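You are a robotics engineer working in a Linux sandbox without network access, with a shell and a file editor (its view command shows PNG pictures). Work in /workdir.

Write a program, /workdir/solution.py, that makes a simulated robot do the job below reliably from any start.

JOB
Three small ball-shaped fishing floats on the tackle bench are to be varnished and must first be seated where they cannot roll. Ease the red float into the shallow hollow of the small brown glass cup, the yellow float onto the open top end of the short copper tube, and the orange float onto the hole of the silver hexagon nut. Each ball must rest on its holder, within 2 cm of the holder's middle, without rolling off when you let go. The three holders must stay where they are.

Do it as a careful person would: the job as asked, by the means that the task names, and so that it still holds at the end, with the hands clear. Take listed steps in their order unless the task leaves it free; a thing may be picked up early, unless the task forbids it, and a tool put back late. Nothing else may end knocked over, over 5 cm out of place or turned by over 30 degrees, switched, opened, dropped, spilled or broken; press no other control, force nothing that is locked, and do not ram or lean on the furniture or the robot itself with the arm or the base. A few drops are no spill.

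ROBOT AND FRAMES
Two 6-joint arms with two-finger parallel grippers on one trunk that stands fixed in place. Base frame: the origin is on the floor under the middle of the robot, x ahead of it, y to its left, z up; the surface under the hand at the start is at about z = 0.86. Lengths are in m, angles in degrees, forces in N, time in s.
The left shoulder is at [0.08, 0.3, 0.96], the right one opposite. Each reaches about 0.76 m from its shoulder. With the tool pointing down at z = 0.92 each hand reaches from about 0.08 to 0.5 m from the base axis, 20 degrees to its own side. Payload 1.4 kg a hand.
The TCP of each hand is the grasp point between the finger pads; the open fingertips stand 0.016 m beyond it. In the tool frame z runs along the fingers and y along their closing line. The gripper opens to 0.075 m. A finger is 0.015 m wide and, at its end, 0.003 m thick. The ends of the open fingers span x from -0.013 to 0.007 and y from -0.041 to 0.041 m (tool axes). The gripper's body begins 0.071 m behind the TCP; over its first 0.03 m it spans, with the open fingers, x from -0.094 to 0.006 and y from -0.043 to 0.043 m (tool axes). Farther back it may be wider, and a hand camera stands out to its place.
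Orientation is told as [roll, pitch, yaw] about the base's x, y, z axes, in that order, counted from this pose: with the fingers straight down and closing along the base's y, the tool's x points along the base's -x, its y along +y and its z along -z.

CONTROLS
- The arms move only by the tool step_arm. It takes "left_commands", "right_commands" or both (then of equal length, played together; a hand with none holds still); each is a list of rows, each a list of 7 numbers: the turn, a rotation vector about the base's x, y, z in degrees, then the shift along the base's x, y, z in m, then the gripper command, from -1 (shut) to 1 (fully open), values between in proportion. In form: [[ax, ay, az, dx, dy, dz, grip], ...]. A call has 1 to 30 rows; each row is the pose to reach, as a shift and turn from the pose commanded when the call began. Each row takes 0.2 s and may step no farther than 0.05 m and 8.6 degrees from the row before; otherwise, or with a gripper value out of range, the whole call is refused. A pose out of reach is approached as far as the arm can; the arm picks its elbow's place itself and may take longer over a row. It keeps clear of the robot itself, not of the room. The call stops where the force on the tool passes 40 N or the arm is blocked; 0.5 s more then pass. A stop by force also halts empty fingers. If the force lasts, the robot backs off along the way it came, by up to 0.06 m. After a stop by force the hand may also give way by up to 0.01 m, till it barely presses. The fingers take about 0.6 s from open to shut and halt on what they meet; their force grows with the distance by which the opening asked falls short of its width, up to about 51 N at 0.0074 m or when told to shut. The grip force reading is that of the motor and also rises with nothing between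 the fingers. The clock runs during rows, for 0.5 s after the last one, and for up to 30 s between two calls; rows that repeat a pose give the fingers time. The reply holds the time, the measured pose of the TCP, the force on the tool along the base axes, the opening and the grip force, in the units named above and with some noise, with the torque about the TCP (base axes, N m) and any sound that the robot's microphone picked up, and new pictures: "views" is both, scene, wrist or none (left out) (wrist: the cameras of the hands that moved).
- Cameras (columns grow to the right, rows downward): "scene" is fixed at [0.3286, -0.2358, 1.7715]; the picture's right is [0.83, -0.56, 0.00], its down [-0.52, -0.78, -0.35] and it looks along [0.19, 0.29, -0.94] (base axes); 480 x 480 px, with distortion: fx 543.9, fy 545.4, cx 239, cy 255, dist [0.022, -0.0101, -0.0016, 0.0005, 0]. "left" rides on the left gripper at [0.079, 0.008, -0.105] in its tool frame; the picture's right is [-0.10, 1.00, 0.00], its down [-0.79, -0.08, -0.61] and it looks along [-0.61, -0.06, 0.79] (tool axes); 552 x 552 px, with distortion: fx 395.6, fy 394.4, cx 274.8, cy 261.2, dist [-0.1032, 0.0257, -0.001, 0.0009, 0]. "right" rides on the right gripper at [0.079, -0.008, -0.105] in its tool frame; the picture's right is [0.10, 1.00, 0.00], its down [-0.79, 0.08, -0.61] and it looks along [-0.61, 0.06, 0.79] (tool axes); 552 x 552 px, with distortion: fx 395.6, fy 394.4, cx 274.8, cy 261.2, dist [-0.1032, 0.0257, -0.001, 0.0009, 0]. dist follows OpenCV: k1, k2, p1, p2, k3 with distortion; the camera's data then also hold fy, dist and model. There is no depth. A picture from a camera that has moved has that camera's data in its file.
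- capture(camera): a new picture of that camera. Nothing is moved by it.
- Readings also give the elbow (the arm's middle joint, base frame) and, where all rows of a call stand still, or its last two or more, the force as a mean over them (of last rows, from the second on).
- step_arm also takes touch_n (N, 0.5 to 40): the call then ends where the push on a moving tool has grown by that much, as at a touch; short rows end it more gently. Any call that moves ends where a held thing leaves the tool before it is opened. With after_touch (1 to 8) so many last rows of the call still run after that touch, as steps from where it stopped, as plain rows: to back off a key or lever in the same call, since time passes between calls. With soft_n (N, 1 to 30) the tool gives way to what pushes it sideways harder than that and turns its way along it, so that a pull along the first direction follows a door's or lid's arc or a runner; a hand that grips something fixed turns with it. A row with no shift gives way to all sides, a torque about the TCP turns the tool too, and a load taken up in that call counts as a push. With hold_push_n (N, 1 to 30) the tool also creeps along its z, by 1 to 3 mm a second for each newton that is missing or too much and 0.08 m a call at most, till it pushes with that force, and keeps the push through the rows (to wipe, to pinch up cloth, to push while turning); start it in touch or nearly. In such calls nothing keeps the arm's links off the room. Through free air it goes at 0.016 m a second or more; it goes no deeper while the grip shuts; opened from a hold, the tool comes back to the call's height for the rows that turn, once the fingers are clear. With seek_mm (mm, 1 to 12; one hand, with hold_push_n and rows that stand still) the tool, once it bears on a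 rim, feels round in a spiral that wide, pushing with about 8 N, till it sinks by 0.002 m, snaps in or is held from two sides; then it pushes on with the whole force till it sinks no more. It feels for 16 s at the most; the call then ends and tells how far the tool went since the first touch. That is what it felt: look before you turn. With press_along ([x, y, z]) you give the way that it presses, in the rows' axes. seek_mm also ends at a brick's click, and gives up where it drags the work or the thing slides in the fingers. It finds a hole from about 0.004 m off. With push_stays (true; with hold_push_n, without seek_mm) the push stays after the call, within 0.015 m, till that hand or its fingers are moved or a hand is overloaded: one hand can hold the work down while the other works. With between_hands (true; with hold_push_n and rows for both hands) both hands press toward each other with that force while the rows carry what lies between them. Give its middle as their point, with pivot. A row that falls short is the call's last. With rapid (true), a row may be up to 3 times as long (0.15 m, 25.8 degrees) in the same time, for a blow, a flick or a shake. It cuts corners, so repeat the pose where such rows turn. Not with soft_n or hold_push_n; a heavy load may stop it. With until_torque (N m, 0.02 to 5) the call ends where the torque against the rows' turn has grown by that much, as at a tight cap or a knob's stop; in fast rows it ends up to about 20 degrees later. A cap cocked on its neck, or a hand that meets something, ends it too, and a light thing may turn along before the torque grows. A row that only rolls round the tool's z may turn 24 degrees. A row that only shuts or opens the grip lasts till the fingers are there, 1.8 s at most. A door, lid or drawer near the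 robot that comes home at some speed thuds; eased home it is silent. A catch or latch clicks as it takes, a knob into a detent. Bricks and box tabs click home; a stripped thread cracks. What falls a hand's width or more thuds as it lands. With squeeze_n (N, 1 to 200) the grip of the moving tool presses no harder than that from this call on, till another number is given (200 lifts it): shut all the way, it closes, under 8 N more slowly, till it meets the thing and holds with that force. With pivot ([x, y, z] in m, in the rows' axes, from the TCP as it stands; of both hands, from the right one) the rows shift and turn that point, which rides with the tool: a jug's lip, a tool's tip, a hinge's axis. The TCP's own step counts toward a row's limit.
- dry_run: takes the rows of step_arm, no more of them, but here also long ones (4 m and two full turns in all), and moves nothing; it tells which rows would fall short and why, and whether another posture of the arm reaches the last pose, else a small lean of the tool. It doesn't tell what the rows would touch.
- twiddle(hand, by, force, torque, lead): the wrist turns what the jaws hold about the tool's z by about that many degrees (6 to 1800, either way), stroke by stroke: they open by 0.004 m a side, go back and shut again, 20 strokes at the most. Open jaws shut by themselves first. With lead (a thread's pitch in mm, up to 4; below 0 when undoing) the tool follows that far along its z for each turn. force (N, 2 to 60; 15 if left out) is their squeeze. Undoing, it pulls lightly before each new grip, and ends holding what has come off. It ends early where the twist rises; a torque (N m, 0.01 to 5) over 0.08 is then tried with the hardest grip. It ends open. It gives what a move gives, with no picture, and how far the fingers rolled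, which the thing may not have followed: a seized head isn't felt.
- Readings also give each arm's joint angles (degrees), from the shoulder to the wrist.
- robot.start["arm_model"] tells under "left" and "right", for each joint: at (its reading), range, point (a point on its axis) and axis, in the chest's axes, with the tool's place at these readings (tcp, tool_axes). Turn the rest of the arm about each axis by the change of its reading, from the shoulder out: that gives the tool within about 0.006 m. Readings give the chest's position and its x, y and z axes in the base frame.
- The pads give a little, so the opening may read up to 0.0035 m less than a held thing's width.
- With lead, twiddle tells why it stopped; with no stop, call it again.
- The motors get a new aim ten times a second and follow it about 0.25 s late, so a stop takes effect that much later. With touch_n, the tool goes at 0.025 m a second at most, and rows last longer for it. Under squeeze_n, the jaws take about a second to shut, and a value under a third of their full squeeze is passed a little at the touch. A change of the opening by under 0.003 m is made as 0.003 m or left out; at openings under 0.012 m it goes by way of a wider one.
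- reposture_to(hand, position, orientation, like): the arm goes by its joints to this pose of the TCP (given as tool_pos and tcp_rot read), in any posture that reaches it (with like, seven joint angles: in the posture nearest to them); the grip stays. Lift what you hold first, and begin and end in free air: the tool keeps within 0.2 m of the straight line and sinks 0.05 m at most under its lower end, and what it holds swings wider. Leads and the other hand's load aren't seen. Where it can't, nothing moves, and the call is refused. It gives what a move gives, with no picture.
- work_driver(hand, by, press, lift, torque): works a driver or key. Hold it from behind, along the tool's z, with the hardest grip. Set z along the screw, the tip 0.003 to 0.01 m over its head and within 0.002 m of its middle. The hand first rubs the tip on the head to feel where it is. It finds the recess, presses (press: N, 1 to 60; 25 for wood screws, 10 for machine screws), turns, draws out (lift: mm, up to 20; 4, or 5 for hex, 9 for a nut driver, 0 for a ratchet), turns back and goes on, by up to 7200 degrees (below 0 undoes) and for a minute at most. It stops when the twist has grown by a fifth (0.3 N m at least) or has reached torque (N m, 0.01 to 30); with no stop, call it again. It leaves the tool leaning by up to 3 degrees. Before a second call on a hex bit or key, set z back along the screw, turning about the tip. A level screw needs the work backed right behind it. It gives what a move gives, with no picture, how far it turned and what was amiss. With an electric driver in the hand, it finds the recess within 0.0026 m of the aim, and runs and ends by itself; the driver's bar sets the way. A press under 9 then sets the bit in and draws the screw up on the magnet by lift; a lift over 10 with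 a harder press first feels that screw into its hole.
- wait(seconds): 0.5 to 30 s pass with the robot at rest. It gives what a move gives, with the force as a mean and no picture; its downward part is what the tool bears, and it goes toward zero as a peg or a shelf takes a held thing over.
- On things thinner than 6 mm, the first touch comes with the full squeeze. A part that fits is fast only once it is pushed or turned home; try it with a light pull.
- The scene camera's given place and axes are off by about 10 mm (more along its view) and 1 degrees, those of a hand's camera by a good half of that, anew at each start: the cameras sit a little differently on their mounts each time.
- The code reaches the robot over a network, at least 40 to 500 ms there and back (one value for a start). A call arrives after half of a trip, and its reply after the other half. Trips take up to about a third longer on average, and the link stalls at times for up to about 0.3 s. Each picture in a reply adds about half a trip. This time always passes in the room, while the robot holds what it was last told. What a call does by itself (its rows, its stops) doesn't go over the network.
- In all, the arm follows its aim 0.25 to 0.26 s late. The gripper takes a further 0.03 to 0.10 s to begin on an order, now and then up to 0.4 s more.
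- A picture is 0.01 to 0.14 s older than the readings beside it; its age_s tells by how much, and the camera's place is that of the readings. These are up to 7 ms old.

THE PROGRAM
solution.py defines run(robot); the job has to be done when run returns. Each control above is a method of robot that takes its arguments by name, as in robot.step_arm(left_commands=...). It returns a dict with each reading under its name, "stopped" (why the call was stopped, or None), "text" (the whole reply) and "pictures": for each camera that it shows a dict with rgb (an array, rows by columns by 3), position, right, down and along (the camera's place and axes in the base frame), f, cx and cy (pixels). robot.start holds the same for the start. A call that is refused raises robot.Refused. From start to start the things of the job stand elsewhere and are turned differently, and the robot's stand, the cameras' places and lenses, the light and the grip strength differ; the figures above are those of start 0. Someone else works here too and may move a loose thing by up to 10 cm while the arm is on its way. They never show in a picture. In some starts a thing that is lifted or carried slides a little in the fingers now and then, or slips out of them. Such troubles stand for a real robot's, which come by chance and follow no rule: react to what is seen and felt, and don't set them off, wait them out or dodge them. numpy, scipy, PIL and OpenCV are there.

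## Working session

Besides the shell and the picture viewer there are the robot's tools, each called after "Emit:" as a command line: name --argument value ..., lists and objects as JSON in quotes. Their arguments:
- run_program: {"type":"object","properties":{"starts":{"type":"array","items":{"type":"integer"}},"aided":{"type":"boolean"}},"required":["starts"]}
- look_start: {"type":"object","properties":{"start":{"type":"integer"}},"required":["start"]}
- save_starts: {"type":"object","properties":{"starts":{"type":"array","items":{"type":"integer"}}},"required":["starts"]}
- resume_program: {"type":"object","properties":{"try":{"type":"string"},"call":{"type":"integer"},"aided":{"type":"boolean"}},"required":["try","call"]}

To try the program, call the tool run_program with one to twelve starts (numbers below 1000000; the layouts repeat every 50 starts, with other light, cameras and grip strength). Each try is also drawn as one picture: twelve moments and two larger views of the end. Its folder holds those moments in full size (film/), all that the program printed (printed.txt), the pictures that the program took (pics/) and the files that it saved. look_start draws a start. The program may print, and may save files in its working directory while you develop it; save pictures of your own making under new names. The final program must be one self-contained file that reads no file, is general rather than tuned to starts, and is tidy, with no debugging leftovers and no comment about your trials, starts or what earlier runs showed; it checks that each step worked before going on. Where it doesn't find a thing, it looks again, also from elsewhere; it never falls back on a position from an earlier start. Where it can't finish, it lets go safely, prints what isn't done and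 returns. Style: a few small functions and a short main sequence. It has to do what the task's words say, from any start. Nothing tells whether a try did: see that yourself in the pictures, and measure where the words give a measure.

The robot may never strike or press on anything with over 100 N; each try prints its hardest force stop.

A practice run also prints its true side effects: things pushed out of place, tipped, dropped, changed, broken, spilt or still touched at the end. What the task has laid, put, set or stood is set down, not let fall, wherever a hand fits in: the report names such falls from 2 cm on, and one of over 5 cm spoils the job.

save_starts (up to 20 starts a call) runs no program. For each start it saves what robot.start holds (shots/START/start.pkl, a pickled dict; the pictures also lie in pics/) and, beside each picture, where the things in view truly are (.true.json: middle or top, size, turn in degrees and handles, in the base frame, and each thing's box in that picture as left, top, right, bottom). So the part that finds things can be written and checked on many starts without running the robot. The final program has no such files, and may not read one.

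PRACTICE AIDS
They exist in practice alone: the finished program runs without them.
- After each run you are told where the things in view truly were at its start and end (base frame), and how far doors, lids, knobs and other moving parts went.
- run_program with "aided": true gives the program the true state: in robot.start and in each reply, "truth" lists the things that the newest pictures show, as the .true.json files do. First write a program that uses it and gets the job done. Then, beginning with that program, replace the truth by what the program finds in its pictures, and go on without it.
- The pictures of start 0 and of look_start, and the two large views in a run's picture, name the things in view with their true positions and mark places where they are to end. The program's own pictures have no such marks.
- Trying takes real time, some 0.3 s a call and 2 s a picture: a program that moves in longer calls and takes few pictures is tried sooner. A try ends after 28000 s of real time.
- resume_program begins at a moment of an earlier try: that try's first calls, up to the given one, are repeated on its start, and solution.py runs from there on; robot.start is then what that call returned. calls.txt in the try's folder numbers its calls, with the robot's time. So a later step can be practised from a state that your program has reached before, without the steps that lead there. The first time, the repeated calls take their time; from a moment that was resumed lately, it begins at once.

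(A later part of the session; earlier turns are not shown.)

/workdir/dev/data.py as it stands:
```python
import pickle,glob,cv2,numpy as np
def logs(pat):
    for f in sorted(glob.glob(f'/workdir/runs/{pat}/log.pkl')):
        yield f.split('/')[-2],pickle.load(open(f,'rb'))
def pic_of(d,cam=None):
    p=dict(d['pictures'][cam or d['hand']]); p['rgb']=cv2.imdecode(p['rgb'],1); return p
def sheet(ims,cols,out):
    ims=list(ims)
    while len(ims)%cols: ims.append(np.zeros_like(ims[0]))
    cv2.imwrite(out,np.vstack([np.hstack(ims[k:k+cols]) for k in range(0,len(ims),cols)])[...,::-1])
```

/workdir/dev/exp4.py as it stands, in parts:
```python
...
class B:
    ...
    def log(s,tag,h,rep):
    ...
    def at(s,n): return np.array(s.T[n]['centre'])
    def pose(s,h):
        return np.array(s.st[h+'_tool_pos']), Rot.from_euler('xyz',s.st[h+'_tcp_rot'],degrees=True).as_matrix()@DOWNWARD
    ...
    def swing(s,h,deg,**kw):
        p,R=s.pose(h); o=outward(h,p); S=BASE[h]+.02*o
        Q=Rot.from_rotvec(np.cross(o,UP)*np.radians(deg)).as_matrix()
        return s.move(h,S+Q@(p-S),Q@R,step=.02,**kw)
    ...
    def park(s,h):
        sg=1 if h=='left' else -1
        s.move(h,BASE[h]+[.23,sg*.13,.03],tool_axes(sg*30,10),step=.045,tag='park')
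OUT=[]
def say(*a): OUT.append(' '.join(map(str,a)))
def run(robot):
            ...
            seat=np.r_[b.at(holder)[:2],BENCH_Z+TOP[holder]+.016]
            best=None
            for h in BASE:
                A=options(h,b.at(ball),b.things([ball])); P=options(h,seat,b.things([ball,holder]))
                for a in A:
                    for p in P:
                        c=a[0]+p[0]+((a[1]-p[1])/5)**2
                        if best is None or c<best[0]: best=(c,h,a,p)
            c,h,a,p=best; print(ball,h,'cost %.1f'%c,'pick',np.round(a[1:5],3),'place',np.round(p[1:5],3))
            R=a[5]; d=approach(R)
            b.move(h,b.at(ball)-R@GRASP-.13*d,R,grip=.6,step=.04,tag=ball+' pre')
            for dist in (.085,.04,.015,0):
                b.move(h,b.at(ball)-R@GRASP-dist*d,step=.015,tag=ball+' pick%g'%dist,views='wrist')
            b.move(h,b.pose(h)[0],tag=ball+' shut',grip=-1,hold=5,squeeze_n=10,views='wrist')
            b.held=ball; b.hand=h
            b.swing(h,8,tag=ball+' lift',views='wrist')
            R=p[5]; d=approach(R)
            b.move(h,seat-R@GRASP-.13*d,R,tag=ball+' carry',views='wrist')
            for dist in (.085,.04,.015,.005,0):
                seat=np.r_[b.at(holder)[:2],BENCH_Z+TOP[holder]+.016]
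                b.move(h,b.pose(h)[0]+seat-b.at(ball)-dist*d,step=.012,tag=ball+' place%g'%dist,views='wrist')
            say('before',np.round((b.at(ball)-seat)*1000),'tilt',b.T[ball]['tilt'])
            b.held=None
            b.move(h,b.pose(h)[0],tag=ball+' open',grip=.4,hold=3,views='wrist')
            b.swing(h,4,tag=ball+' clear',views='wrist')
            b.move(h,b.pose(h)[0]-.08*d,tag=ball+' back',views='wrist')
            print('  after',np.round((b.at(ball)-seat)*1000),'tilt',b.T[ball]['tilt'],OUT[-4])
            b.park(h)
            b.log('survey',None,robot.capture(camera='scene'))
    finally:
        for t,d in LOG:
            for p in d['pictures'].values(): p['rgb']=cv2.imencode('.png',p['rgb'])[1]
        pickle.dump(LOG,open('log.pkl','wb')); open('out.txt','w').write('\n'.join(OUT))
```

View /workdir/dev/m0.png

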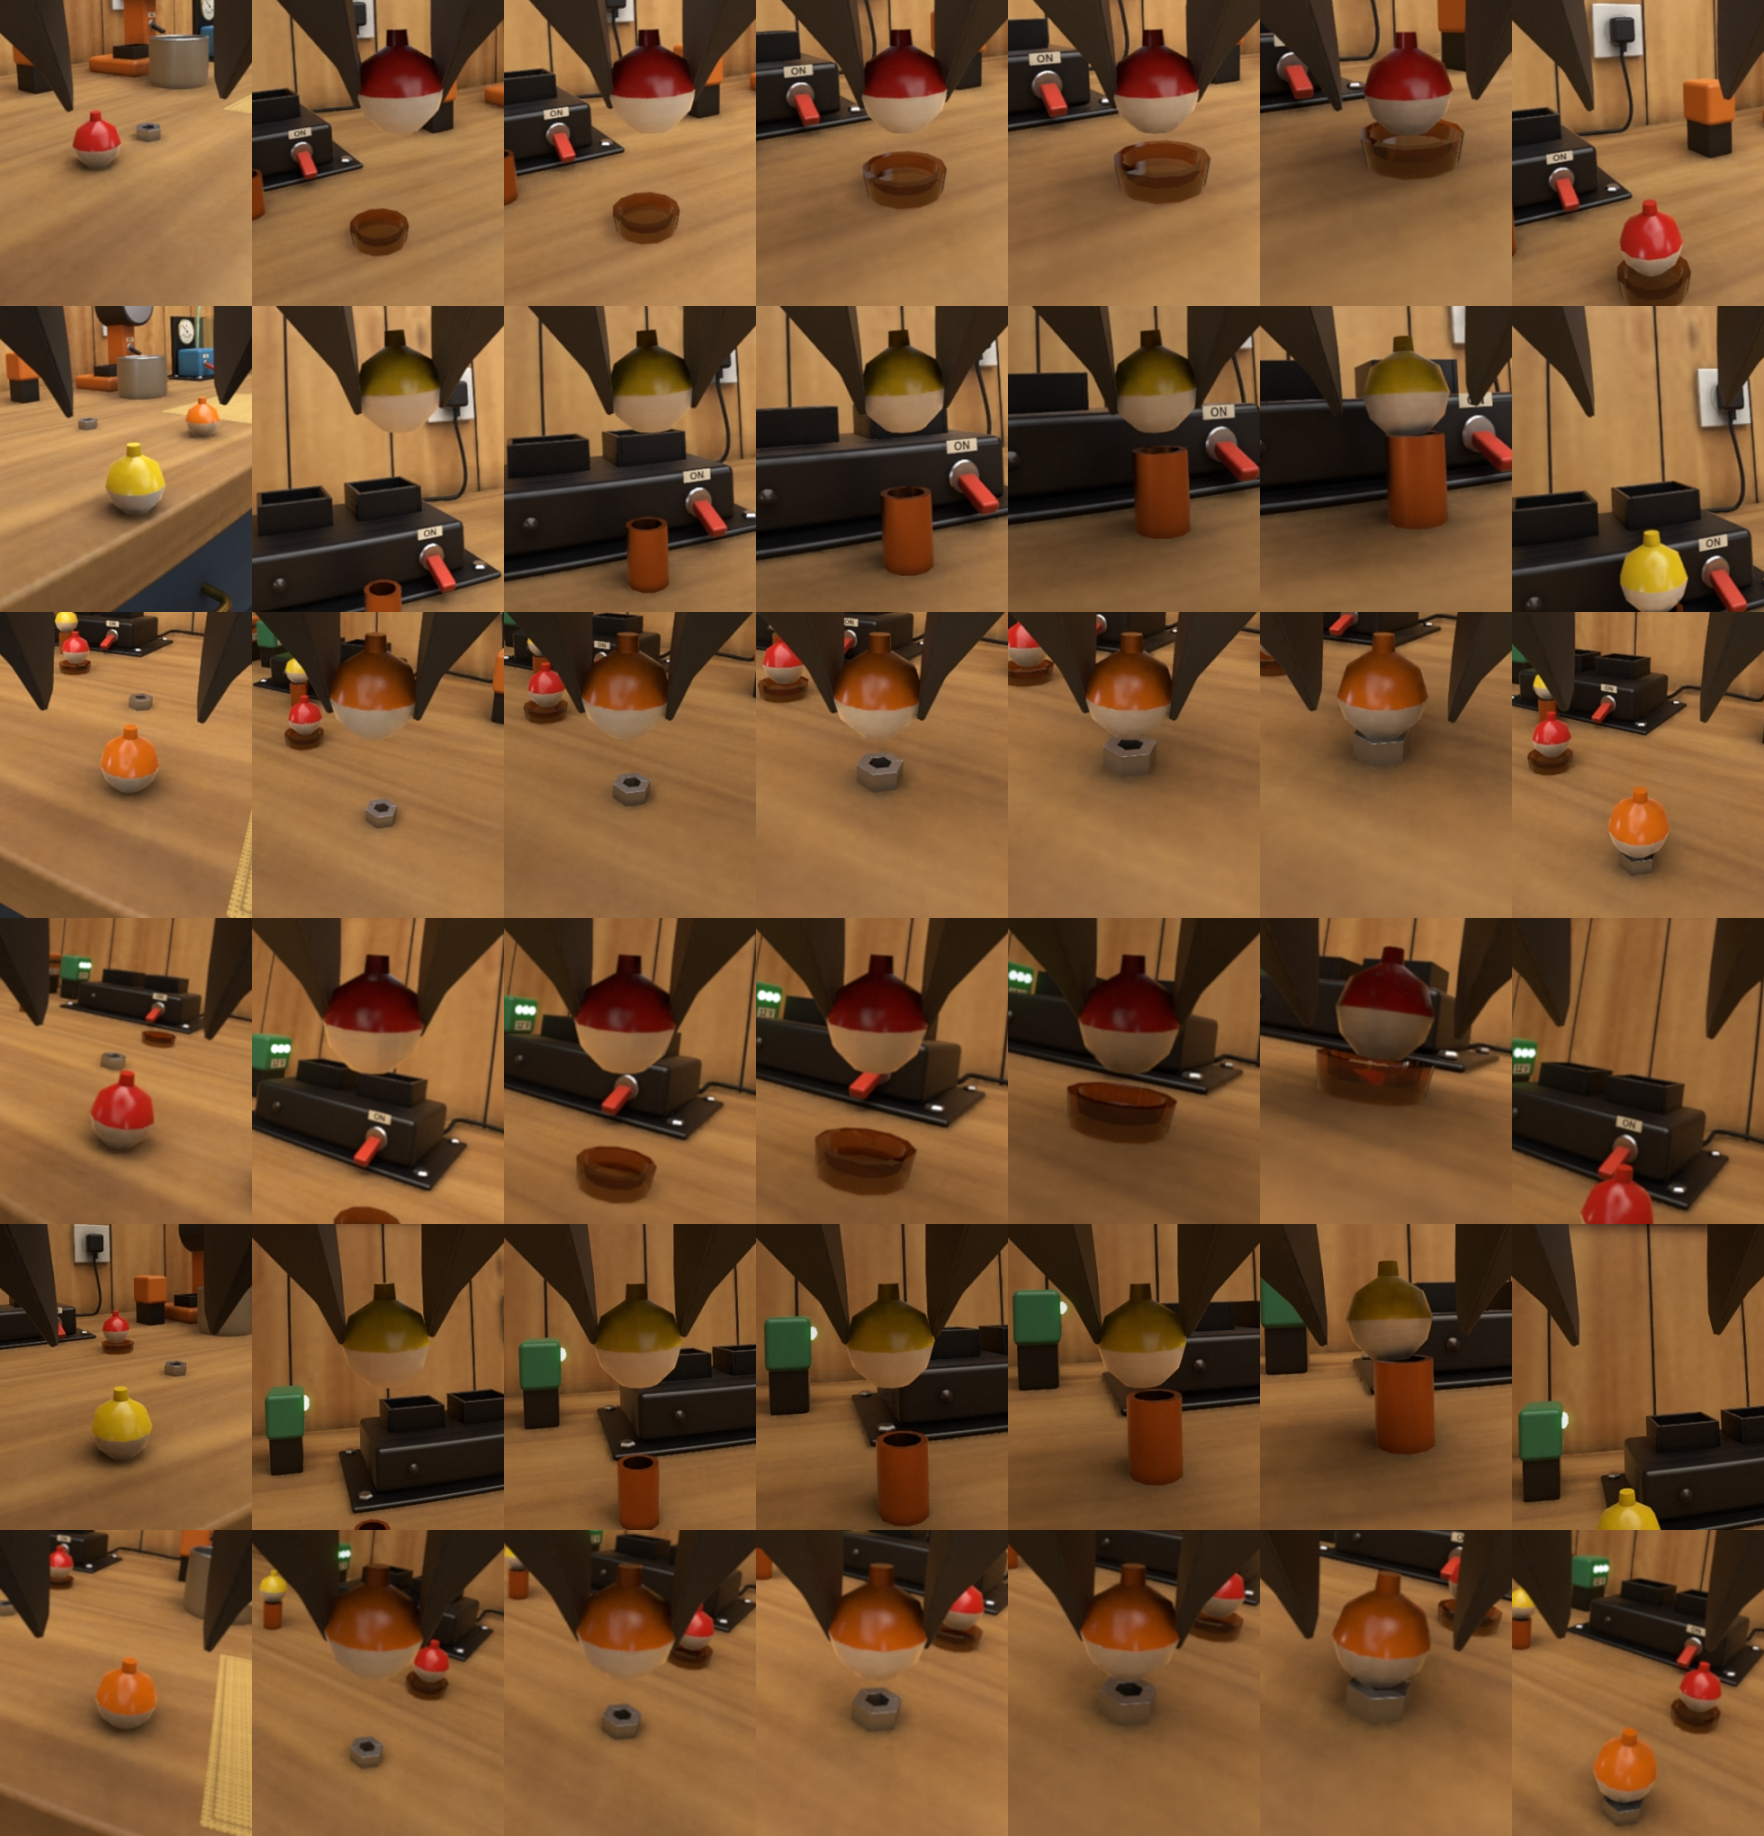

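```bash
cd /workdir; python3 - <<'E'
s=open('dev/exp4.py').read()
s=s.replace("""            for dist in (.085,.04,.015,.005,0):
                seat=""","""            lost=False
            for dist in (.085,.04,.015,0):
                if b.st[h+'_grip_width']<.02 or np.linalg.norm(b.at(ball)-b.pose(h)[0])>.035:
                    lost=True; break
                seat=""")
s=s.replace("""            say('before',""","""            if lost:
                print('LOST',ball,b.T[ball],b.st['text'][-150:],OUT[-3:]); b.held=None
                b.swing(h,4,tag='lost',grip=1); b.park(h); b.log('survey',None,robot.capture(camera='scene')); print([t for t in b.st.get('truth',[]) if t['name']=='bobber']); continue
            say('before',""")
s=s.replace("print(ball,h,'cost %.1f'%c,'pick',np.round(a[1:5],3),'place',np.round(p[1:5],3))","say(ball,h,'cost %.1f'%c,'pick',np.round(a[1:5],3),'place',np.round(p[1:5],3))")
s=s.replace("print('  after'","say('  after'")
open('dev/exp4.py','w').write(s); open('solution.py','w').write(s)
E
```

```text
(no output)
```

Emit:
run_program --starts '[1,3,4,9,11,12,17,18,19]' --aided true

```text
start 1: the program ran to its end; ended at 100 s after 56 calls; force stops 0; side effects: none; picture: runs/006_start1/film.png
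truly, at the start (base frame, m): bobber middle [0.515, 0.087, 0.876], turned -12.0 degrees; copper coupler middle [0.657, 0.291, 0.877], turned 92.0 degrees; bobber middle [0.445, 0.121, 0.876], turned -45.0 degrees; caster cup middle [0.617, 0.091, 0.866], turned -109.0 degrees; bobber middle [0.479, -0.142, 0.876], turned 74.0 degrees; hex nut middle [0.569, -0.045, 0.865], turned -52.0 degrees; reel cloth middle [0.42, -0.31, 0.86], its own corners [[0.513, -0.407, 0.86], [0.506, -0.207, 0.86], [0.327, -0.213, 0.86], [0.334, -0.413, 0.86]], 100% lying open; paint brush middle [0.38, 0.337, 0.868], turned 90.0 degrees; varnish tin middle [0.63, -0.203, 0.895], turned 0.0 degrees; middle top tackle chest drawer middle [0.565, 0.355, 0.702], slid to 0.0 (shut 0.0, open 0.385); right top tackle chest drawer middle [0.564, -0.059, 0.703], slid to 0.0 (shut 0.0, open 0.385); spooler crank middle [0.62, 0.416, 0.977], turned to 0.0 degrees (shut 0.0, open 360.0); dock lamp switch middle [0.745, -0.303, 0.938], turned to -0.0 degrees (shut 0.0, open 50.0); dock lamp middle [0.771, -0.274, 1.0], turned -90.0 degrees; battery pack middle [0.77, -0.14, 0.905], turned 0.0 degrees
truly, at the end (base frame, m): bobber middle [0.656, 0.291, 0.91], turned 15.0 degrees; copper coupler middle [0.657, 0.291, 0.877], turned 92.0 degrees; bobber middle [0.618, 0.093, 0.888], turned -42.0 degrees; caster cup middle [0.617, 0.091, 0.866], turned -109.0 degrees; bobber middle [0.569, -0.045, 0.886], turned 80.0 degrees; paint brush middle [0.38, 0.337, 0.868], turned 90.0 degrees; reel cloth middle [0.42, -0.31, 0.86], its own corners [[0.513, -0.407, 0.86], [0.506, -0.207, 0.86], [0.327, -0.213, 0.86], [0.334, -0.413, 0.86]], 100% lying open; dock sign middle [0.42, -0.68, 0.88], turned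 -90.0 degrees; spooler crank middle [0.62, 0.416, 0.977], turned to 0.0 degrees (shut 0.0, open 360.0); aerator switch middle [0.66, -0.575, 0.891], turned to -0.0 degrees (shut 0.0, open 50.0); varnish tin middle [0.63, -0.203, 0.895], turned 0.0 degrees
truly, parts that move: middle top tackle chest drawer slides from 0 (shut) to 385 (open) mm: 0 at the start, 0 to 0 on the way, 0 at the end; right top tackle chest drawer slides from 0 (shut) to 385 (open) mm: 0 at the start, 0 to 0 on the way, 0 at the end; spooler crank turns from 0 (shut) to 360 (open) degrees: 0 at the start, 0 to 0 on the way, 0 at the end; dock lamp switch turns from 0 (shut) to 50 (open) degrees: -0 at the start, -0 to -0 on the way, -0 at the end; charger switch turns from 0 (shut) to 50 (open) degrees: -0 at the start, -0 to -0 on the way, -0 at the end; aerator switch turns from 0 (shut) to 50 (open) degrees: -0 at the start, -0 to -0 on the way, -0 at the end

start 3: the program ran to its end; ended at 137 s after 56 calls; force stops 0; side effects: none; picture: runs/006_start3/film.png
truly, at the start (base frame, m): bobber middle [0.451, 0.014, 0.876], turned 16.0 degrees; copper coupler middle [0.707, 0.195, 0.877], turned -59.0 degrees; bobber middle [0.57, 0.056, 0.876], turned -122.0 degrees; caster cup middle [0.664, -0.086, 0.866], turned 159.0 degrees; bobber middle [0.575, -0.142, 0.876], turned -61.0 degrees; hex nut middle [0.697, -0.171, 0.865], turned -23.0 degrees; paint brush middle [0.48, 0.266, 0.868], turned 90.0 degrees; reel cloth middle [0.52, -0.36, 0.86], its own corners [[0.613, -0.457, 0.86], [0.606, -0.257, 0.86], [0.427, -0.263, 0.86], [0.434, -0.463, 0.86]], 100% lying open; sanding block middle [0.52, 0.486, 0.875], turned 90.0 degrees; middle top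 tackle chest drawer middle [0.665, 0.305, 0.702], slid to 0.0 (shut 0.0, open 0.385); varnish tin middle [0.73, -0.274, 0.895], turned 0.0 degrees; spooler crank middle [0.72, 0.366, 0.977], turned to 0.0 degrees (shut 0.0, open 360.0); right top tackle chest drawer middle [0.664, -0.109, 0.703], slid to 0.0 (shut 0.0, open 0.385)
truly, at the end (base frame, m): bobber middle [0.71, 0.195, 0.91], turned 44.0 degrees; copper coupler middle [0.707, 0.195, 0.877], turned -59.0 degrees; bobber middle [0.667, -0.085, 0.888], turned -157.0 degrees; caster cup middle [0.664, -0.086, 0.866], turned 159.0 degrees; bobber middle [0.699, -0.171, 0.886], turned -63.0 degrees; hex nut middle [0.697, -0.171, 0.865], turned -23.0 degrees; sanding block middle [0.52, 0.486, 0.875], turned 90.0 degrees; paint brush middle [0.48, 0.266, 0.868], turned 90.0 degrees; reel cloth middle [0.52, -0.36, 0.86], its own corners [[0.613, -0.457, 0.86], [0.606, -0.257, 0.86], [0.427, -0.263, 0.86], [0.434, -0.463, 0.86]], 100% lying open; dock sign middle [0.52, -0.73, 0.88], turned -90.0 degrees; spooler crank middle [0.72, 0.366, 0.977], turned to 0.0 degrees (shut 0.0, open 360.0)
truly, parts that move: middle top tackle chest drawer slides from 0 (shut) to 385 (open) mm: 0 at the start, 0 to 0 on the way, 0 at the end; spooler crank turns from 0 (shut) to 360 (open) degrees: 0 at the start, 0 to 0 on the way, 0 at the end; right top tackle chest drawer slides from 0 (shut) to 385 (open) mm: 0 at the start, 0 to 0 on the way, 0 at the end; charger switch turns from 0 (shut) to 50 (open) degrees: -0 at the start, -0 to -0 on the way, -0 at the end; dock lamp switch turns from 0 (shut) to 50 (open) degrees: -0 at the start, -0 to -0 on the way, -0 at the end; right second tackle chest drawer slides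 from 0 (shut) to 385 (open) mm: 0 at the start, 0 to 0 on the way, 0 at the end; middle second tackle chest drawer slides from 0 (shut) to 385 (open) mm: 0 at the start, 0 to 0 on the way, 0 at the end

start 4: the program ran to its end; ended at 100 s after 50 calls; force stops 0; side effects: none; picture: runs/006_start4/film.png
truly, at the start (base frame, m): bobber middle [0.47, 0.059, 0.876], turned 167.0 degrees; copper coupler middle [0.555, 0.165, 0.877], turned 62.0 degrees; bobber middle [0.448, -0.003, 0.876], turned -13.0 degrees; caster cup middle [0.669, 0.198, 0.866], turned -14.0 degrees; bobber middle [0.413, 0.049, 0.876], turned -10.0 degrees; hex nut middle [0.509, -0.002, 0.865], turned -29.0 degrees; reel cloth middle [0.42, -0.31, 0.86], its own corners [[0.513, -0.407, 0.86], [0.506, -0.207, 0.86], [0.327, -0.213, 0.86], [0.334, -0.413, 0.86]], 100% lying open; paint brush middle [0.38, 0.337, 0.868], turned 90.0 degrees; varnish tin middle [0.63, -0.203, 0.895], turned 0.0 degrees; sanding block middle [0.42, 0.557, 0.875], turned 90.0 degrees; middle top tackle chest drawer middle [0.565, 0.355, 0.702], slid to 0.0 (shut 0.0, open 0.385); right top tackle chest drawer middle [0.564, -0.059, 0.703], slid to 0.0 (shut 0.0, open 0.385); spooler crank middle [0.62, 0.416, 0.977], turned to 0.0 degrees (shut 0.0, open 360.0); battery pack middle [0.77, -0.14, 0.905], turned 0.0 degrees; reel spool middle [0.42, 0.69, 0.878], turned -90.0 degrees
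truly, at the end (base frame, m): bobber middle [0.545, 0.091, 0.875], turned 91.0 degrees; copper coupler middle [0.555, 0.165, 0.877], turned 62.0 degrees; bobber middle [0.668, 0.199, 0.888], turned 58.0 degrees; caster cup middle [0.669, 0.198, 0.866], turned -14.0 degrees; bobber middle [0.51, -0.002, 0.886], turned -12.0 degrees; hex nut middle [0.509, -0.002, 0.865], turned -29.0 degrees; paint brush middle [0.38, 0.337, 0.868], turned 90.0 degrees; sanding block middle [0.42, 0.557, 0.875], turned 90.0 degrees; reel cloth middle [0.42, -0.31, 0.86], its own corners [[0.513, -0.407, 0.86], [0.506, -0.207, 0.86], [0.327, -0.213, 0.86], [0.334, -0.413, 0.86]], 100% lying open; dock sign middle [0.42, -0.68, 0.88], turned -90.0 degrees; reel spool middle [0.42, 0.69, 0.878], turned -90.0 degrees; spooler crank middle [0.62, 0.416, 0.977], turned to 0.0 degrees (shut 0.0, open 360.0); reel spool middle [0.42, 0.78, 0.878], turned -90.0 degrees; aerator switch middle [0.66, -0.575, 0.891], turned to -0.0 degrees (shut 0.0, open 50.0); varnish tin middle [0.63, -0.203, 0.895], turned 0.0 degrees
truly, parts that move: middle top tackle chest drawer slides from 0 (shut) to 385 (open) mm: 0 at the start, 0 to 0 on the way, 0 at the end; right top tackle chest drawer slides from 0 (shut) to 385 (open) mm: 0 at the start, 0 to 0 on the way, 0 at the end; spooler crank turns from 0 (shut) to 360 (open) degrees: 0 at the start, 0 to 0 on the way, 0 at the end; charger switch turns from 0 (shut) to 50 (open) degrees: -0 at the start, -0 to -0 on the way, -0 at the end; aerator switch turns from 0 (shut) to 50 (open) degrees: -0 at the start, -0 to -0 on the way, -0 at the end; dock lamp switch turns from 0 (shut) to 50 (open) degrees: -0 at the start, -0 to -0 on the way, -0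 at the end
LOST yellow {'name': 'bobber', 'centre': [0.545, 0.091, 0.875], 'size': [0.032, 0.032, 0.032], 'yaw': 91.0, 'tilt': 90, 'foot_top_z': [0.854, 0.896]} 0, 0.0, 0.0], [0.0, 1.0, 0.0], [0.0, 0.0, 1.0]]
stopped in row 4 (left hand): the held thing left the tool; the commanded pose is now the measured one ['yellow shut left err r,l,z [ 2.2 -0.2  0.6] F [-3.7, 3.0, 0.2] w 0.03 None', 'yellow lift left err r,l,z [ -0.9   0.2 -10.8] F [0.9, 0.0, -2.2] w 0.03 None', 'yellow carry left err r,l,z [ 23.2 -51.1 -28.3] F [0.0, -1.3, -0.7] w 0.0 stopped in row 4 (left hand): the held thing left the tool; the commanded pose is now the measured one']
[{'name': 'bobber', 'centre': [0.545, 0.091, 0.875], 'size': [0.032, 0.032, 0.032], 'yaw': 91.0, 'tilt': 90, 'foot_top_z': [0.854, 0.896]}, {'name': 'bobber', 'centre': [0.668, 0.199, 0.888], 'size': [0.032, 0.032, 0.032], 'yaw': 58.0, 'tilt': 0, 'foot_top_z': [0.872, 0.904]}, {'name': 'bobber', 'centre': [0.413, 0.049, 0.876], 'size': [0.032, 0.032, 0.032], 'yaw': -10.0, 'tilt': 0, 'foot_top_z': [0.86, 0.892]}]

start 9: the program ran to its end; ended at 125 s after 56 calls; force stops 0; side effects: none; picture: runs/006_start9/film.png
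truly, at the start (base frame, m): bobber middle [0.466, 0.096, 0.876], turned -164.0 degrees; copper coupler middle [0.644, 0.27, 0.877], turned 140.0 degrees; bobber middle [0.507, -0.07, 0.876], turned 109.0 degrees; caster cup middle [0.67, -0.063, 0.866], turned 107.0 degrees; bobber middle [0.485, -0.142, 0.876], turned -103.0 degrees; hex nut middle [0.577, -0.085, 0.865], turned -168.0 degrees; reel cloth middle [0.42, -0.36, 0.86], its own corners [[0.513, -0.457, 0.86], [0.506, -0.257, 0.86], [0.327, -0.263, 0.86], [0.334, -0.463, 0.86]], 100% lying open; paint brush middle [0.38, 0.264, 0.868], turned 90.0 degrees; sanding block middle [0.42, 0.484, 0.875], turned 90.0 degrees; varnish tin middle [0.63, -0.276, 0.895], turned 0.0 degrees; right top tackle chest drawer middle [0.564, -0.109, 0.703], slid to 0.0 (shut 0.0, open 0.385); middle top tackle chest drawer middle [0.565, 0.305, 0.702], slid to 0.0 (shut 0.0, open 0.385); spooler crank middle [0.62, 0.366, 0.977], turned to 0.0 degrees (shut 0.0, open 360.0); battery pack middle [0.77, -0.19, 0.905], turned 0.0 degrees; dock lamp middle [0.771, -0.347, 1.0], turned -90.0 degrees; dock sign middle [0.42, -0.73, 0.88], turned -90.0 degrees
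truly, at the end (base frame, m): bobber middle [0.647, 0.271, 0.91], turned -141.0 degrees; copper coupler middle [0.644, 0.27, 0.877], turned 140.0 degrees; bobber middle [0.671, -0.061, 0.888], turned 75.0 degrees; caster cup middle [0.67, -0.063, 0.866], turned 107.0 degrees; bobber middle [0.578, -0.084, 0.886], turned -101.0 degrees; sanding block middle [0.42, 0.484, 0.875], turned 90.0 degrees; reel cloth middle [0.42, -0.36, 0.86], its own corners [[0.513, -0.457, 0.86], [0.506, -0.257, 0.86], [0.327, -0.263, 0.86], [0.334, -0.463, 0.86]], 100% lying open; paint brush middle [0.38, 0.264, 0.868], turned 90.0 degrees; spooler crank middle [0.62, 0.366, 0.977], turned to 0.0 degrees (shut 0.0, open 360.0); dock sign middle [0.42, -0.73, 0.88], turned -90.0 degrees; varnish tin middle [0.63, -0.276, 0.895], turned 0.0 degrees
truly, parts that move: right top tackle chest drawer slides from 0 (shut) to 385 (open) mm: 0 at the start, 0 to 0 on the way, 0 at the end; middle top tackle chest drawer slides from 0 (shut) to 385 (open) mm: 0 at the start, 0 to 0 on the way, 0 at the end; spooler crank turns from 0 (shut) to 360 (open) degrees: 0 at the start, 0 to 0 on the way, 0 at the end; charger switch turns from 0 (shut) to 50 (open) degrees: -0 at the start, -0 to -0 on the way, -0 at the end; right second tackle chest drawer slides from 0 (shut) to 385 (open) mm: 0 at the start, 0 to 0 on the way, 0 at the end; aerator switch turns from 0 (shut) to 50 (open) degrees: -0 at the start, -0 to -0 on the way, -0 at the end

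start 11: the program ran to its end; ended at 117 s after 56 calls; force stops 0; side effects: none; picture: runs/006_start11/film.png
truly, at the start (base frame, m): bobber middle [0.482, 0.096, 0.876], turned 97.0 degrees; copper coupler middle [0.539, 0.126, 0.877], turned 23.0 degrees; bobber middle [0.426, -0.005, 0.876], turned -79.0 degrees; caster cup middle [0.656, 0.13, 0.866], turned 139.0 degrees; bobber middle [0.569, -0.077, 0.876], turned 15.0 degrees; hex nut middle [0.53, -0.195, 0.865], turned -11.0 degrees; paint brush middle [0.47, 0.28, 0.868], turned 90.0 degrees; reel cloth middle [0.47, -0.31, 0.86], its own corners [[0.563, -0.407, 0.86], [0.556, -0.207, 0.86], [0.377, -0.213, 0.86], [0.384, -0.413, 0.86]], 100% lying open; sanding block middle [0.51, 0.5, 0.875], turned 90.0 degrees; middle top tackle chest drawer middle [0.615, 0.355, 0.702], slid to 0.0 (shut 0.0, open 0.385); spooler crank middle [0.67, 0.416, 0.977], turned to 0.0 degrees (shut 0.0, open 360.0); varnish tin middle [0.72, -0.26, 0.895], turned 0.0 degrees; right top tackle chest drawer middle [0.614, -0.059, 0.703], slid to 0.0 (shut 0.0, open 0.385); charger switch middle [0.75, 0.06, 0.879], turned to -0.0 degrees (shut 0.0, open 50.0); middle second tackle chest drawer middle [0.615, 0.355, 0.517], slid to 0.0 (shut 0.0, open 0.385); dock lamp switch middle [0.835, -0.36, 0.938], turned to -0.0 degrees (shut 0.0, open 50.0)
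truly, at the end (base frame, m): bobber middle [0.539, 0.126, 0.91], turned 102.0 degrees; copper coupler middle [0.539, 0.126, 0.877], turned 23.0 degrees; bobber middle [0.656, 0.131, 0.888], turned -55.0 degrees; caster cup middle [0.656, 0.13, 0.866], turned 139.0 degrees; bobber middle [0.531, -0.195, 0.886], turned 1.0 degrees; sanding block middle [0.51, 0.5, 0.875], turned 90.0 degrees; paint brush middle [0.47, 0.28, 0.868], turned 90.0 degrees; reel cloth middle [0.47, -0.31, 0.86], its own corners [[0.563, -0.407, 0.86], [0.556, -0.207, 0.86], [0.377, -0.213, 0.86], [0.384, -0.413, 0.86]], 100% lying open; dock sign middle [0.47, -0.68, 0.88], turned -90.0 degrees; spooler crank middle [0.67, 0.416, 0.977], turned to 0.0 degrees (shut 0.0, open 360.0); middle top tackle chest drawer middle [0.615, 0.355, 0.702], slid to 0.0 (shut 0.0, open 0.385)
truly, parts that move: middle top tackle chest drawer slides from 0 (shut) to 385 (open) mm: 0 at the start, 0 to 0 on the way, 0 at the end; spooler crank turns from 0 (shut) to 360 (open) degrees: 0 at the start, 0 to 0 on the way, 0 at the end; right top tackle chest drawer slides from 0 (shut) to 385 (open) mm: 0 at the start, 0 to 0 on the way, 0 at the end; charger switch turns from 0 (shut) to 50 (open) degrees: -0 at the start, -0 to -0 on the way, -0 at the end; middle second tackle chest drawer slides from 0 (shut) to 385 (open) mm: 0 at the start, 0 to 0 on the way, 0 at the end; dock lamp switch turns from 0 (shut) to 50 (open) degrees: -0 at the start, -0 to -0 on the way, -0 at the end; right second tackle chest drawer slides from 0 (shut) to 385 (open) mm: 0 at the start, 0 to 0 on the way, 0 at the end

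start 12: the program ran to its end; ended at 106 s after 50 calls; force stops 0; side effects: none; picture: runs/006_start12/film.png
truly, at the start (base frame, m): bobber middle [0.518, 0.061, 0.876], turned -14.0 degrees; copper coupler middle [0.658, 0.117, 0.877], turned 50.0 degrees; bobber middle [0.456, 0.003, 0.876], turned -83.0 degrees; caster cup middle [0.611, 0.035, 0.866], turned -101.0 degrees; bobber middle [0.408, -0.213, 0.876], turned 33.0 degrees; hex nut middle [0.713, -0.129, 0.865], turned -164.0 degrees; reel cloth middle [0.42, -0.36, 0.86], its own corners [[0.513, -0.457, 0.86], [0.506, -0.257, 0.86], [0.327, -0.263, 0.86], [0.334, -0.463, 0.86]], 100% lying open; paint brush middle [0.471, 0.23, 0.868], turned 90.0 degrees; sanding block middle [0.505, 0.45, 0.875], turned 90.0 degrees; varnish tin middle [0.721, -0.31, 0.895], turned 0.0 degrees; battery pack middle [0.77, -0.19, 0.905], turned 0.0 degrees; charger switch middle [0.7, 0.01, 0.879], turned to -0.0 degrees (shut 0.0, open 50.0); battery pack middle [0.82, 0.25, 0.905], turned 0.0 degrees; dock sign middle [0.42, -0.73, 0.88], turned -90.0 degrees
truly, at the end (base frame, m): bobber middle [0.372, 0.009, 0.876], turned 2.0 degrees; copper coupler middle [0.658, 0.117, 0.877], turned 50.0 degrees; bobber middle [0.614, 0.034, 0.888], turned -85.0 degrees; caster cup middle [0.611, 0.035, 0.866], turned -101.0 degrees; bobber middle [0.71, -0.128, 0.886], turned 35.0 degrees; hex nut middle [0.713, -0.129, 0.865], turned -164.0 degrees; reel cloth middle [0.42, -0.36, 0.86], its own corners [[0.513, -0.457, 0.86], [0.506, -0.257, 0.86], [0.327, -0.263, 0.86], [0.334, -0.463, 0.86]], 100% lying open; paint brush middle [0.471, 0.23, 0.868], turned 90.0 degrees; dock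 sign middle [0.42, -0.73, 0.88], turned -90.0 degrees; aerator switch middle [0.66, -0.625, 0.891], turned to -0.0 degrees (shut 0.0, open 50.0)
truly, parts that move: charger switch turns from 0 (shut) to 50 (open) degrees: -0 at the start, -0 to -0 on the way, -0 at the end; aerator switch turns from 0 (shut) to 50 (open) degrees: -0 at the start, -0 to -0 on the way, -0 at the end; spooler crank turns from 0 (shut) to 360 (open) degrees: 0 at the start, 0 to 0 on the way, 0 at the end; right top tackle chest drawer slides from 0 (shut) to 385 (open) mm: 0 at the start, 0 to 0 on the way, 0 at the end; dock lamp switch turns from 0 (shut) to 50 (open) degrees: -0 at the start, -0 to -0 on the way, -0 at the end
LOST yellow {'name': 'bobber', 'centre': [0.372, 0.009, 0.876], 'size': [0.032, 0.032, 0.032], 'yaw': 2.0, 'tilt': 0, 'foot_top_z': [0.86, 0.892]}  turn about the tool's z of: [120.0, -120.0]
chest position: [0.0002, -0.0002, 0.9601]
chest axes: [[1.0, 0.0, 0.0], [0.0, 1.0, 0.0], [0.0, 0.0, 1.0]] ['yellow shut left err r,l,z [-0.6 -8.3 -0.5] F [1.0, -0.7, 2.7] w 0.0 None', 'yellow lift left err r,l,z [-10.   -1.2 -15. ] F [1.1, 0.5, -1.2] w 0.0 None', 'yellow carry left err r,l,z [-2.2 -1.2  6.4] F [-6.6, 2.1, -2.4] w 0.0 None']
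[{'name': 'bobber', 'centre': [0.372, 0.009, 0.876], 'size': [0.032, 0.032, 0.032], 'yaw': 2.0, 'tilt': 0, 'foot_top_z': [0.86, 0.892]}, {'name': 'bobber', 'centre': [0.614, 0.034, 0.888], 'size': [0.032, 0.032, 0.032], 'yaw': -85.0, 'tilt': 0, 'foot_top_z': [0.872, 0.904]}, {'name': 'bobber', 'centre': [0.408, -0.213, 0.876], 'size': [0.032, 0.032, 0.032], 'yaw': 33.0, 'tilt': 0, 'foot_top_z': [0.86, 0.892]}]

start 17: the program ran to its end; ended at 107 s after 56 calls; force stops 0; side effects: none; picture: runs/006_start17/film.png
truly, at the start (base frame, m): bobber middle [0.478, -0.02, 0.876], turned -54.0 degrees; copper coupler middle [0.706, 0.124, 0.877], turned -48.0 degrees; bobber middle [0.553, -0.213, 0.876], turned -35.0 degrees; caster cup middle [0.607, 0.058, 0.866], turned -109.0 degrees; bobber middle [0.411, -0.196, 0.876], turned 155.0 degrees; hex nut middle [0.503, -0.228, 0.865], turned 67.0 degrees; reel cloth middle [0.47, -0.36, 0.86], its own corners [[0.563, -0.457, 0.86], [0.556, -0.257, 0.86], [0.377, -0.263, 0.86], [0.384, -0.463, 0.86]], 100% lying open; paint brush middle [0.43, 0.193, 0.868], turned 90.0 degrees; sanding block middle [0.47, 0.413, 0.875], turned 90.0 degrees; varnish tin middle [0.68, -0.347, 0.895], turned 0.0 degrees; right top tackle chest drawer middle [0.614, -0.109, 0.703], slid to 0.0 (shut 0.0, open 0.385); middle top tackle chest drawer middle [0.615, 0.305, 0.702], slid to 0.0 (shut 0.0, open 0.385); spooler crank middle [0.67, 0.366, 0.977], turned to 0.0 degrees (shut 0.0, open 360.0); dock lamp switch middle [0.795, -0.447, 0.938], turned to -0.0 degrees (shut 0.0, open 50.0); battery pack middle [0.82, -0.19, 0.905], turned 0.0 degrees; dock sign middle [0.47, -0.73, 0.88], turned -90.0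 degrees
truly, at the end (base frame, m): bobber middle [0.705, 0.128, 0.91], turned -39.0 degrees; copper coupler middle [0.706, 0.124, 0.877], turned -48.0 degrees; bobber middle [0.612, 0.062, 0.888], turned -15.0 degrees; caster cup middle [0.607, 0.058, 0.866], turned -109.0 degrees; bobber middle [0.508, -0.229, 0.886], turned 152.0 degrees; sanding block middle [0.47, 0.413, 0.875], turned 90.0 degrees; reel cloth middle [0.47, -0.36, 0.86], its own corners [[0.563, -0.457, 0.86], [0.556, -0.257, 0.86], [0.377, -0.263, 0.86], [0.384, -0.463, 0.86]], 100% lying open; paint brush middle [0.43, 0.193, 0.868], turned 90.0 degrees; dock sign middle [0.47, -0.73, 0.88], turned -90.0 degrees; spooler crank middle [0.67, 0.366, 0.977], turned to 0.0 degrees (shut 0.0, open 360.0); varnish tin middle [0.68, -0.347, 0.895], turned 0.0 degrees
truly, parts that move: right top tackle chest drawer slides from 0 (shut) to 385 (open) mm: 0 at the start, 0 to 0 on the way, 0 at the end; middle top tackle chest drawer slides from 0 (shut) to 385 (open) mm: 0 at the start, 0 to 0 on the way, 0 at the end; spooler crank turns from 0 (shut) to 360 (open) degrees: 0 at the start, 0 to 0 on the way, 0 at the end; dock lamp switch turns from 0 (shut) to 50 (open) degrees: -0 at the start, -0 to -0 on the way, -0 at the end; charger switch turns from 0 (shut) to 50 (open) degrees: -0 at the start, -0 to -0 on the way, -0 at the end

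start 18: the program ran to its end; ended at 98 s after 56 calls; force stops 0; side effects: none; picture: runs/006_start18/film.png
truly, at the start (base frame, m): bobber middle [0.496, 0.003, 0.876], turned -108.0 degrees; copper coupler middle [0.482, 0.232, 0.877], turned 95.0 degrees; bobber middle [0.568, -0.145, 0.876], turned -116.0 degrees; caster cup middle [0.697, -0.102, 0.866], turned -156.0 degrees; bobber middle [0.446, -0.083, 0.876], turned -53.0 degrees; hex nut middle [0.697, -0.165, 0.865], turned -99.0 degrees; reel cloth middle [0.47, -0.36, 0.86], its own corners [[0.563, -0.457, 0.86], [0.556, -0.257, 0.86], [0.377, -0.263, 0.86], [0.384, -0.463, 0.86]], 100% lying open; paint brush middle [0.393, 0.23, 0.868], turned 90.0 degrees; sanding block middle [0.433, 0.45, 0.875], turned 90.0 degrees; varnish tin middle [0.643, -0.31, 0.895], turned 0.0 degrees; right top tackle chest drawer middle [0.614, -0.109, 0.703], slid to 0.0 (shut 0.0, open 0.385); middle top tackle chest drawer middle [0.615, 0.305, 0.702], slid to 0.0 (shut 0.0, open 0.385); reel spool middle [0.47, 0.64, 0.878], turned -90.0 degrees; spooler crank middle [0.67, 0.366, 0.977], turned to 0.0 degrees (shut 0.0, open 360.0); dock lamp middle [0.784, -0.381, 1.0], turned -90.0 degrees; battery pack middle [0.82, -0.19, 0.905], turned 0.0 degrees
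truly, at the end (base frame, m): bobber middle [0.484, 0.233, 0.91], turned -77.0 degrees; copper coupler middle [0.482, 0.232, 0.877], turned 95.0 degrees; bobber middle [0.697, -0.103, 0.888], turned -115.0 degrees; caster cup middle [0.697, -0.102, 0.866], turned -156.0 degrees; bobber middle [0.703, -0.163, 0.886], turned -43.0 degrees; hex nut middle [0.697, -0.165, 0.865], turned -99.0 degrees; sanding block middle [0.433, 0.45, 0.875], turned 90.0 degrees; reel cloth middle [0.47, -0.36, 0.86], its own corners [[0.563, -0.457, 0.86], [0.556, -0.257, 0.86], [0.377, -0.263, 0.86], [0.384, -0.463, 0.86]], 100% lying open; paint brush middle [0.393, 0.23, 0.868], turned 90.0 degrees; reel spool middle [0.47, 0.64, 0.878], turned -90.0 degrees; dock sign middle [0.47, -0.73, 0.88], turned -90.0 degrees; spooler crank middle [0.67, 0.366, 0.977], turned to 0.0 degrees (shut 0.0, open 360.0); varnish tin middle [0.643, -0.31, 0.895], turned 0.0 degrees
truly, parts that move: right top tackle chest drawer slides from 0 (shut) to 385 (open) mm: 0 at the start, 0 to 0 on the way, 0 at the end; middle top tackle chest drawer slides from 0 (shut) to 385 (open) mm: 0 at the start, 0 to 0 on the way, 0 at the end; spooler crank turns from 0 (shut) to 360 (open) degrees: 0 at the start, 0 to 0 on the way, 0 at the end; charger switch turns from 0 (shut) to 50 (open) degrees: -0 at the start, -0 to -0 on the way, -0 at the end; right second tackle chest drawer slides from 0 (shut) to 385 (open) mm: 0 at the start, 0 to 0 on the way, 0 at the end; middle second tackle chest drawer slides from 0 (shut) to 385 (open) mm: 0 at the start, 0 to 0 on the way, 0 at the end

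start 19: the program ran to its end; ended at 113 s after 56 calls; force stops 0; side effects: none; picture: runs/006_start19/film.png
truly, at the start (base frame, m): bobber middle [0.423, 0.077, 0.876], turned 13.0 degrees; copper coupler middle [0.537, 0.329, 0.877], turned -125.0 degrees; bobber middle [0.501, 0.147, 0.876], turned 82.0 degrees; caster cup middle [0.615, 0.183, 0.866], turned -163.0 degrees; bobber middle [0.449, 0.017, 0.876], turned -118.0 degrees; hex nut middle [0.563, 0.069, 0.865], turned 53.0 degrees; paint brush middle [0.43, 0.341, 0.868], turned 90.0 degrees; reel cloth middle [0.47, -0.31, 0.86], its own corners [[0.563, -0.407, 0.86], [0.556, -0.207, 0.86], [0.377, -0.213, 0.86], [0.384, -0.413, 0.86]], 100% lying open; sanding block middle [0.47, 0.561, 0.875], turned 90.0 degrees; middle top tackle chest drawer middle [0.615, 0.355, 0.702], slid to 0.0 (shut 0.0, open 0.385); spooler crank middle [0.67, 0.416, 0.977], turned to 0.0 degrees (shut 0.0, open 360.0); right top tackle chest drawer middle [0.614, -0.059, 0.703], slid to 0.0 (shut 0.0, open 0.385); reel spool middle [0.47, 0.69, 0.878], turned -90.0 degrees; charger switch middle [0.75, 0.06, 0.879], turned to -0.0 degrees (shut 0.0, open 50.0); middle second tackle chest drawer middle [0.615, 0.355, 0.517], slid to 0.0 (shut 0.0, open 0.385)
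truly, at the end (base frame, m): bobber middle [0.538, 0.329, 0.91], turned 48.0 degrees; copper coupler middle [0.537, 0.329, 0.877], turned -125.0 degrees; bobber middle [0.62, 0.183, 0.888], turned 87.0 degrees; caster cup middle [0.615, 0.183, 0.866], turned -163.0 degrees; bobber middle [0.562, 0.07, 0.886], turned -94.0 degrees; hex nut middle [0.563, 0.069, 0.865], turned 53.0 degrees; paint brush middle [0.43, 0.341, 0.868], turned 90.0 degrees; sanding block middle [0.47, 0.561, 0.875], turned 90.0 degrees; reel cloth middle [0.47, -0.31, 0.86], its own corners [[0.563, -0.407, 0.86], [0.556, -0.207, 0.86], [0.377, -0.213, 0.86], [0.384, -0.413, 0.86]], 100% lying open; dock sign middle [0.47, -0.68, 0.88], turned -90.0 degrees; reel spool middle [0.47, 0.69, 0.878], turned -90.0 degrees; spooler crank middle [0.67, 0.416, 0.977], turned to 0.0 degrees (shut 0.0, open 360.0); reel spool middle [0.47, 0.78, 0.878], turned -90.0 degrees
truly, parts that move: middle top tackle chest drawer slides from 0 (shut) to 385 (open) mm: 0 at the start, 0 to 0 on the way, 0 at the end; spooler crank turns from 0 (shut) to 360 (open) degrees: 0 at the start, 0 to 0 on the way, 0 at the end; right top tackle chest drawer slides from 0 (shut) to 385 (open) mm: 0 at the start, 0 to 0 on the way, 0 at the end; charger switch turns from 0 (shut) to 50 (open) degrees: -0 at the start, -0 to -0 on the way, -0 at the end; middle second tackle chest drawer slides from 0 (shut) to 385 (open) mm: 0 at the start, 0 to 0 on the way, 0 at the end; aerator switch turns from 0 (shut) to 50 (open) degrees: -0 at the start, -0 to -0 on the way, -0 at the end; right second tackle chest drawer slides from 0 (shut) to 385 (open) mm: 0 at the start, 0 to 0 on the way, 0 at the end; dock lamp switch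 turns from 0 (shut) to 50 (open) degrees: -0 at the start, -0 to -0 on the way, -0 at the end
```

```bash
cd /workdir; python3 - <<'E'
import sys; sys.path.insert(0,'dev')
from data import *
ims=[]
for name,L in logs('006_start[14]*'):
    if name not in('006_start4','006_start12'): continue
    for tag,d in L:
        if tag.startswith('yellow') or tag=='survey':
            print(name,tag,d['T']['yellow']['centre'],d['T']['yellow']['tilt'],d.get('left_tool_pos'),[t['centre'] for t in d.get('truth') or [] if t['name']=='bobber'] if name.endswith('12') else '')
            if d['pictures'] and tag in('yellow pick0.085','yellow pick0.04','yellow carry','yellow lift'):
                ims.append(cv2.resize(pic_of(d)['rgb'][::-1,::-1],(360,360),interpolation=cv2.INTER_AREA))
    d=[d for tag,d in L if tag=='survey'][2]; ims.append(cv2.resize(pic_of(d,'scene')['rgb'][100:380,100:380],(360,360),interpolation=cv2.INTER_CUBIC))
sheet(ims,5,'dev/m0.png')
E
```

```text
006_start12 survey [0.518, 0.061, 0.876] 0 None [[0.518, 0.061, 0.876], [0.456, 0.003, 0.876], [0.408, -0.213, 0.876]]
006_start12 survey [0.518, 0.061, 0.876] 0 None [[0.518, 0.061, 0.876], [0.614, 0.034, 0.888], [0.408, -0.213, 0.876]]
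006_start12 yellow pre [0.518, 0.061, 0.876] 0 [0.4312, 0.1094, 0.9811] [[0.518, 0.061, 0.876], [0.614, 0.034, 0.888], [0.408, -0.213, 0.876]]
006_start12 yellow pick0.085 [0.518, 0.061, 0.876] 0 [0.4634, 0.0889, 0.9454] [[0.518, 0.061, 0.876], [0.614, 0.034, 0.888], [0.408, -0.213, 0.876]]
006_start12 yellow pick0.04 [0.462, 0.039, 0.876] 0 [0.4913, 0.0744, 0.915] [[0.462, 0.039, 0.876], [0.614, 0.034, 0.888], [0.408, -0.213, 0.876]]
006_start12 yellow pick0.015 [0.427, 0.018, 0.876] 0 [0.4619, 0.0411, 0.9012] [[0.427, 0.018, 0.876], [0.614, 0.034, 0.888], [0.408, -0.213, 0.876]]
006_start12 yellow pick0 [0.373, 0.009, 0.876] 0 [0.426, 0.0258, 0.8824] [[0.373, 0.009, 0.876], [0.614, 0.034, 0.888], [0.408, -0.213, 0.876]]
006_start12 yellow shut [0.372, 0.009, 0.876] 0 [0.4204, 0.0196, 0.8819] [[0.372, 0.009, 0.876], [0.614, 0.034, 0.888], [0.408, -0.213, 0.876]]
006_start12 yellow lift [0.372, 0.009, 0.876] 0 [0.417, 0.0208, 0.9284] [[0.372, 0.009, 0.876], [0.614, 0.034, 0.888], [0.408, -0.213, 0.876]]
006_start12 yellow carry [0.372, 0.009, 0.876] 0 [0.5672, 0.1435, 1.019] [[0.372, 0.009, 0.876], [0.614, 0.034, 0.888], [0.408, -0.213, 0.876]]
006_start12 survey [0.372, 0.009, 0.876] 0 None [[0.372, 0.009, 0.876], [0.614, 0.034, 0.888], [0.408, -0.213, 0.876]]
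006_start12 survey [0.372, 0.009, 0.876] 0 None [[0.372, 0.009, 0.876], [0.614, 0.034, 0.888], [0.71, -0.128, 0.886]]
006_start4 survey [0.47, 0.059, 0.876] 0 None 
006_start4 survey [0.47, 0.059, 0.876] 0 None 
006_start4 yellow pre [0.47, 0.059, 0.876] 0 [0.3743, 0.0467, 0.9814] 
006_start4 yellow pick0.085 [0.47, 0.059, 0.876] 0 [0.4106, 0.0468, 0.95] 
006_start4 yellow pick0.04 [0.47, 0.059, 0.876] 0 [0.439, 0.0536, 0.9127] 
006_start4 yellow pick0.015 [0.47, 0.059, 0.876] 0 [0.4538, 0.0594, 0.8888] 
006_start4 yellow pick0 [0.47, 0.059, 0.876] 0 [0.4655, 0.0577, 0.8827] 
006_start4 yellow shut [0.469, 0.061, 0.876] 0 [0.4673, 0.0564, 0.8833] 
006_start4 yellow lift [0.474, 0.059, 0.928] 6 [0.472, 0.0538, 0.9365] 
006_start4 yellow carry [0.545, 0.091, 0.875] 90 [0.4689, 0.133, 0.9849] 
006_start4 survey [0.545, 0.091, 0.875] 90 None 
006_start4 survey [0.545, 0.091, 0.875] 90 None 
```

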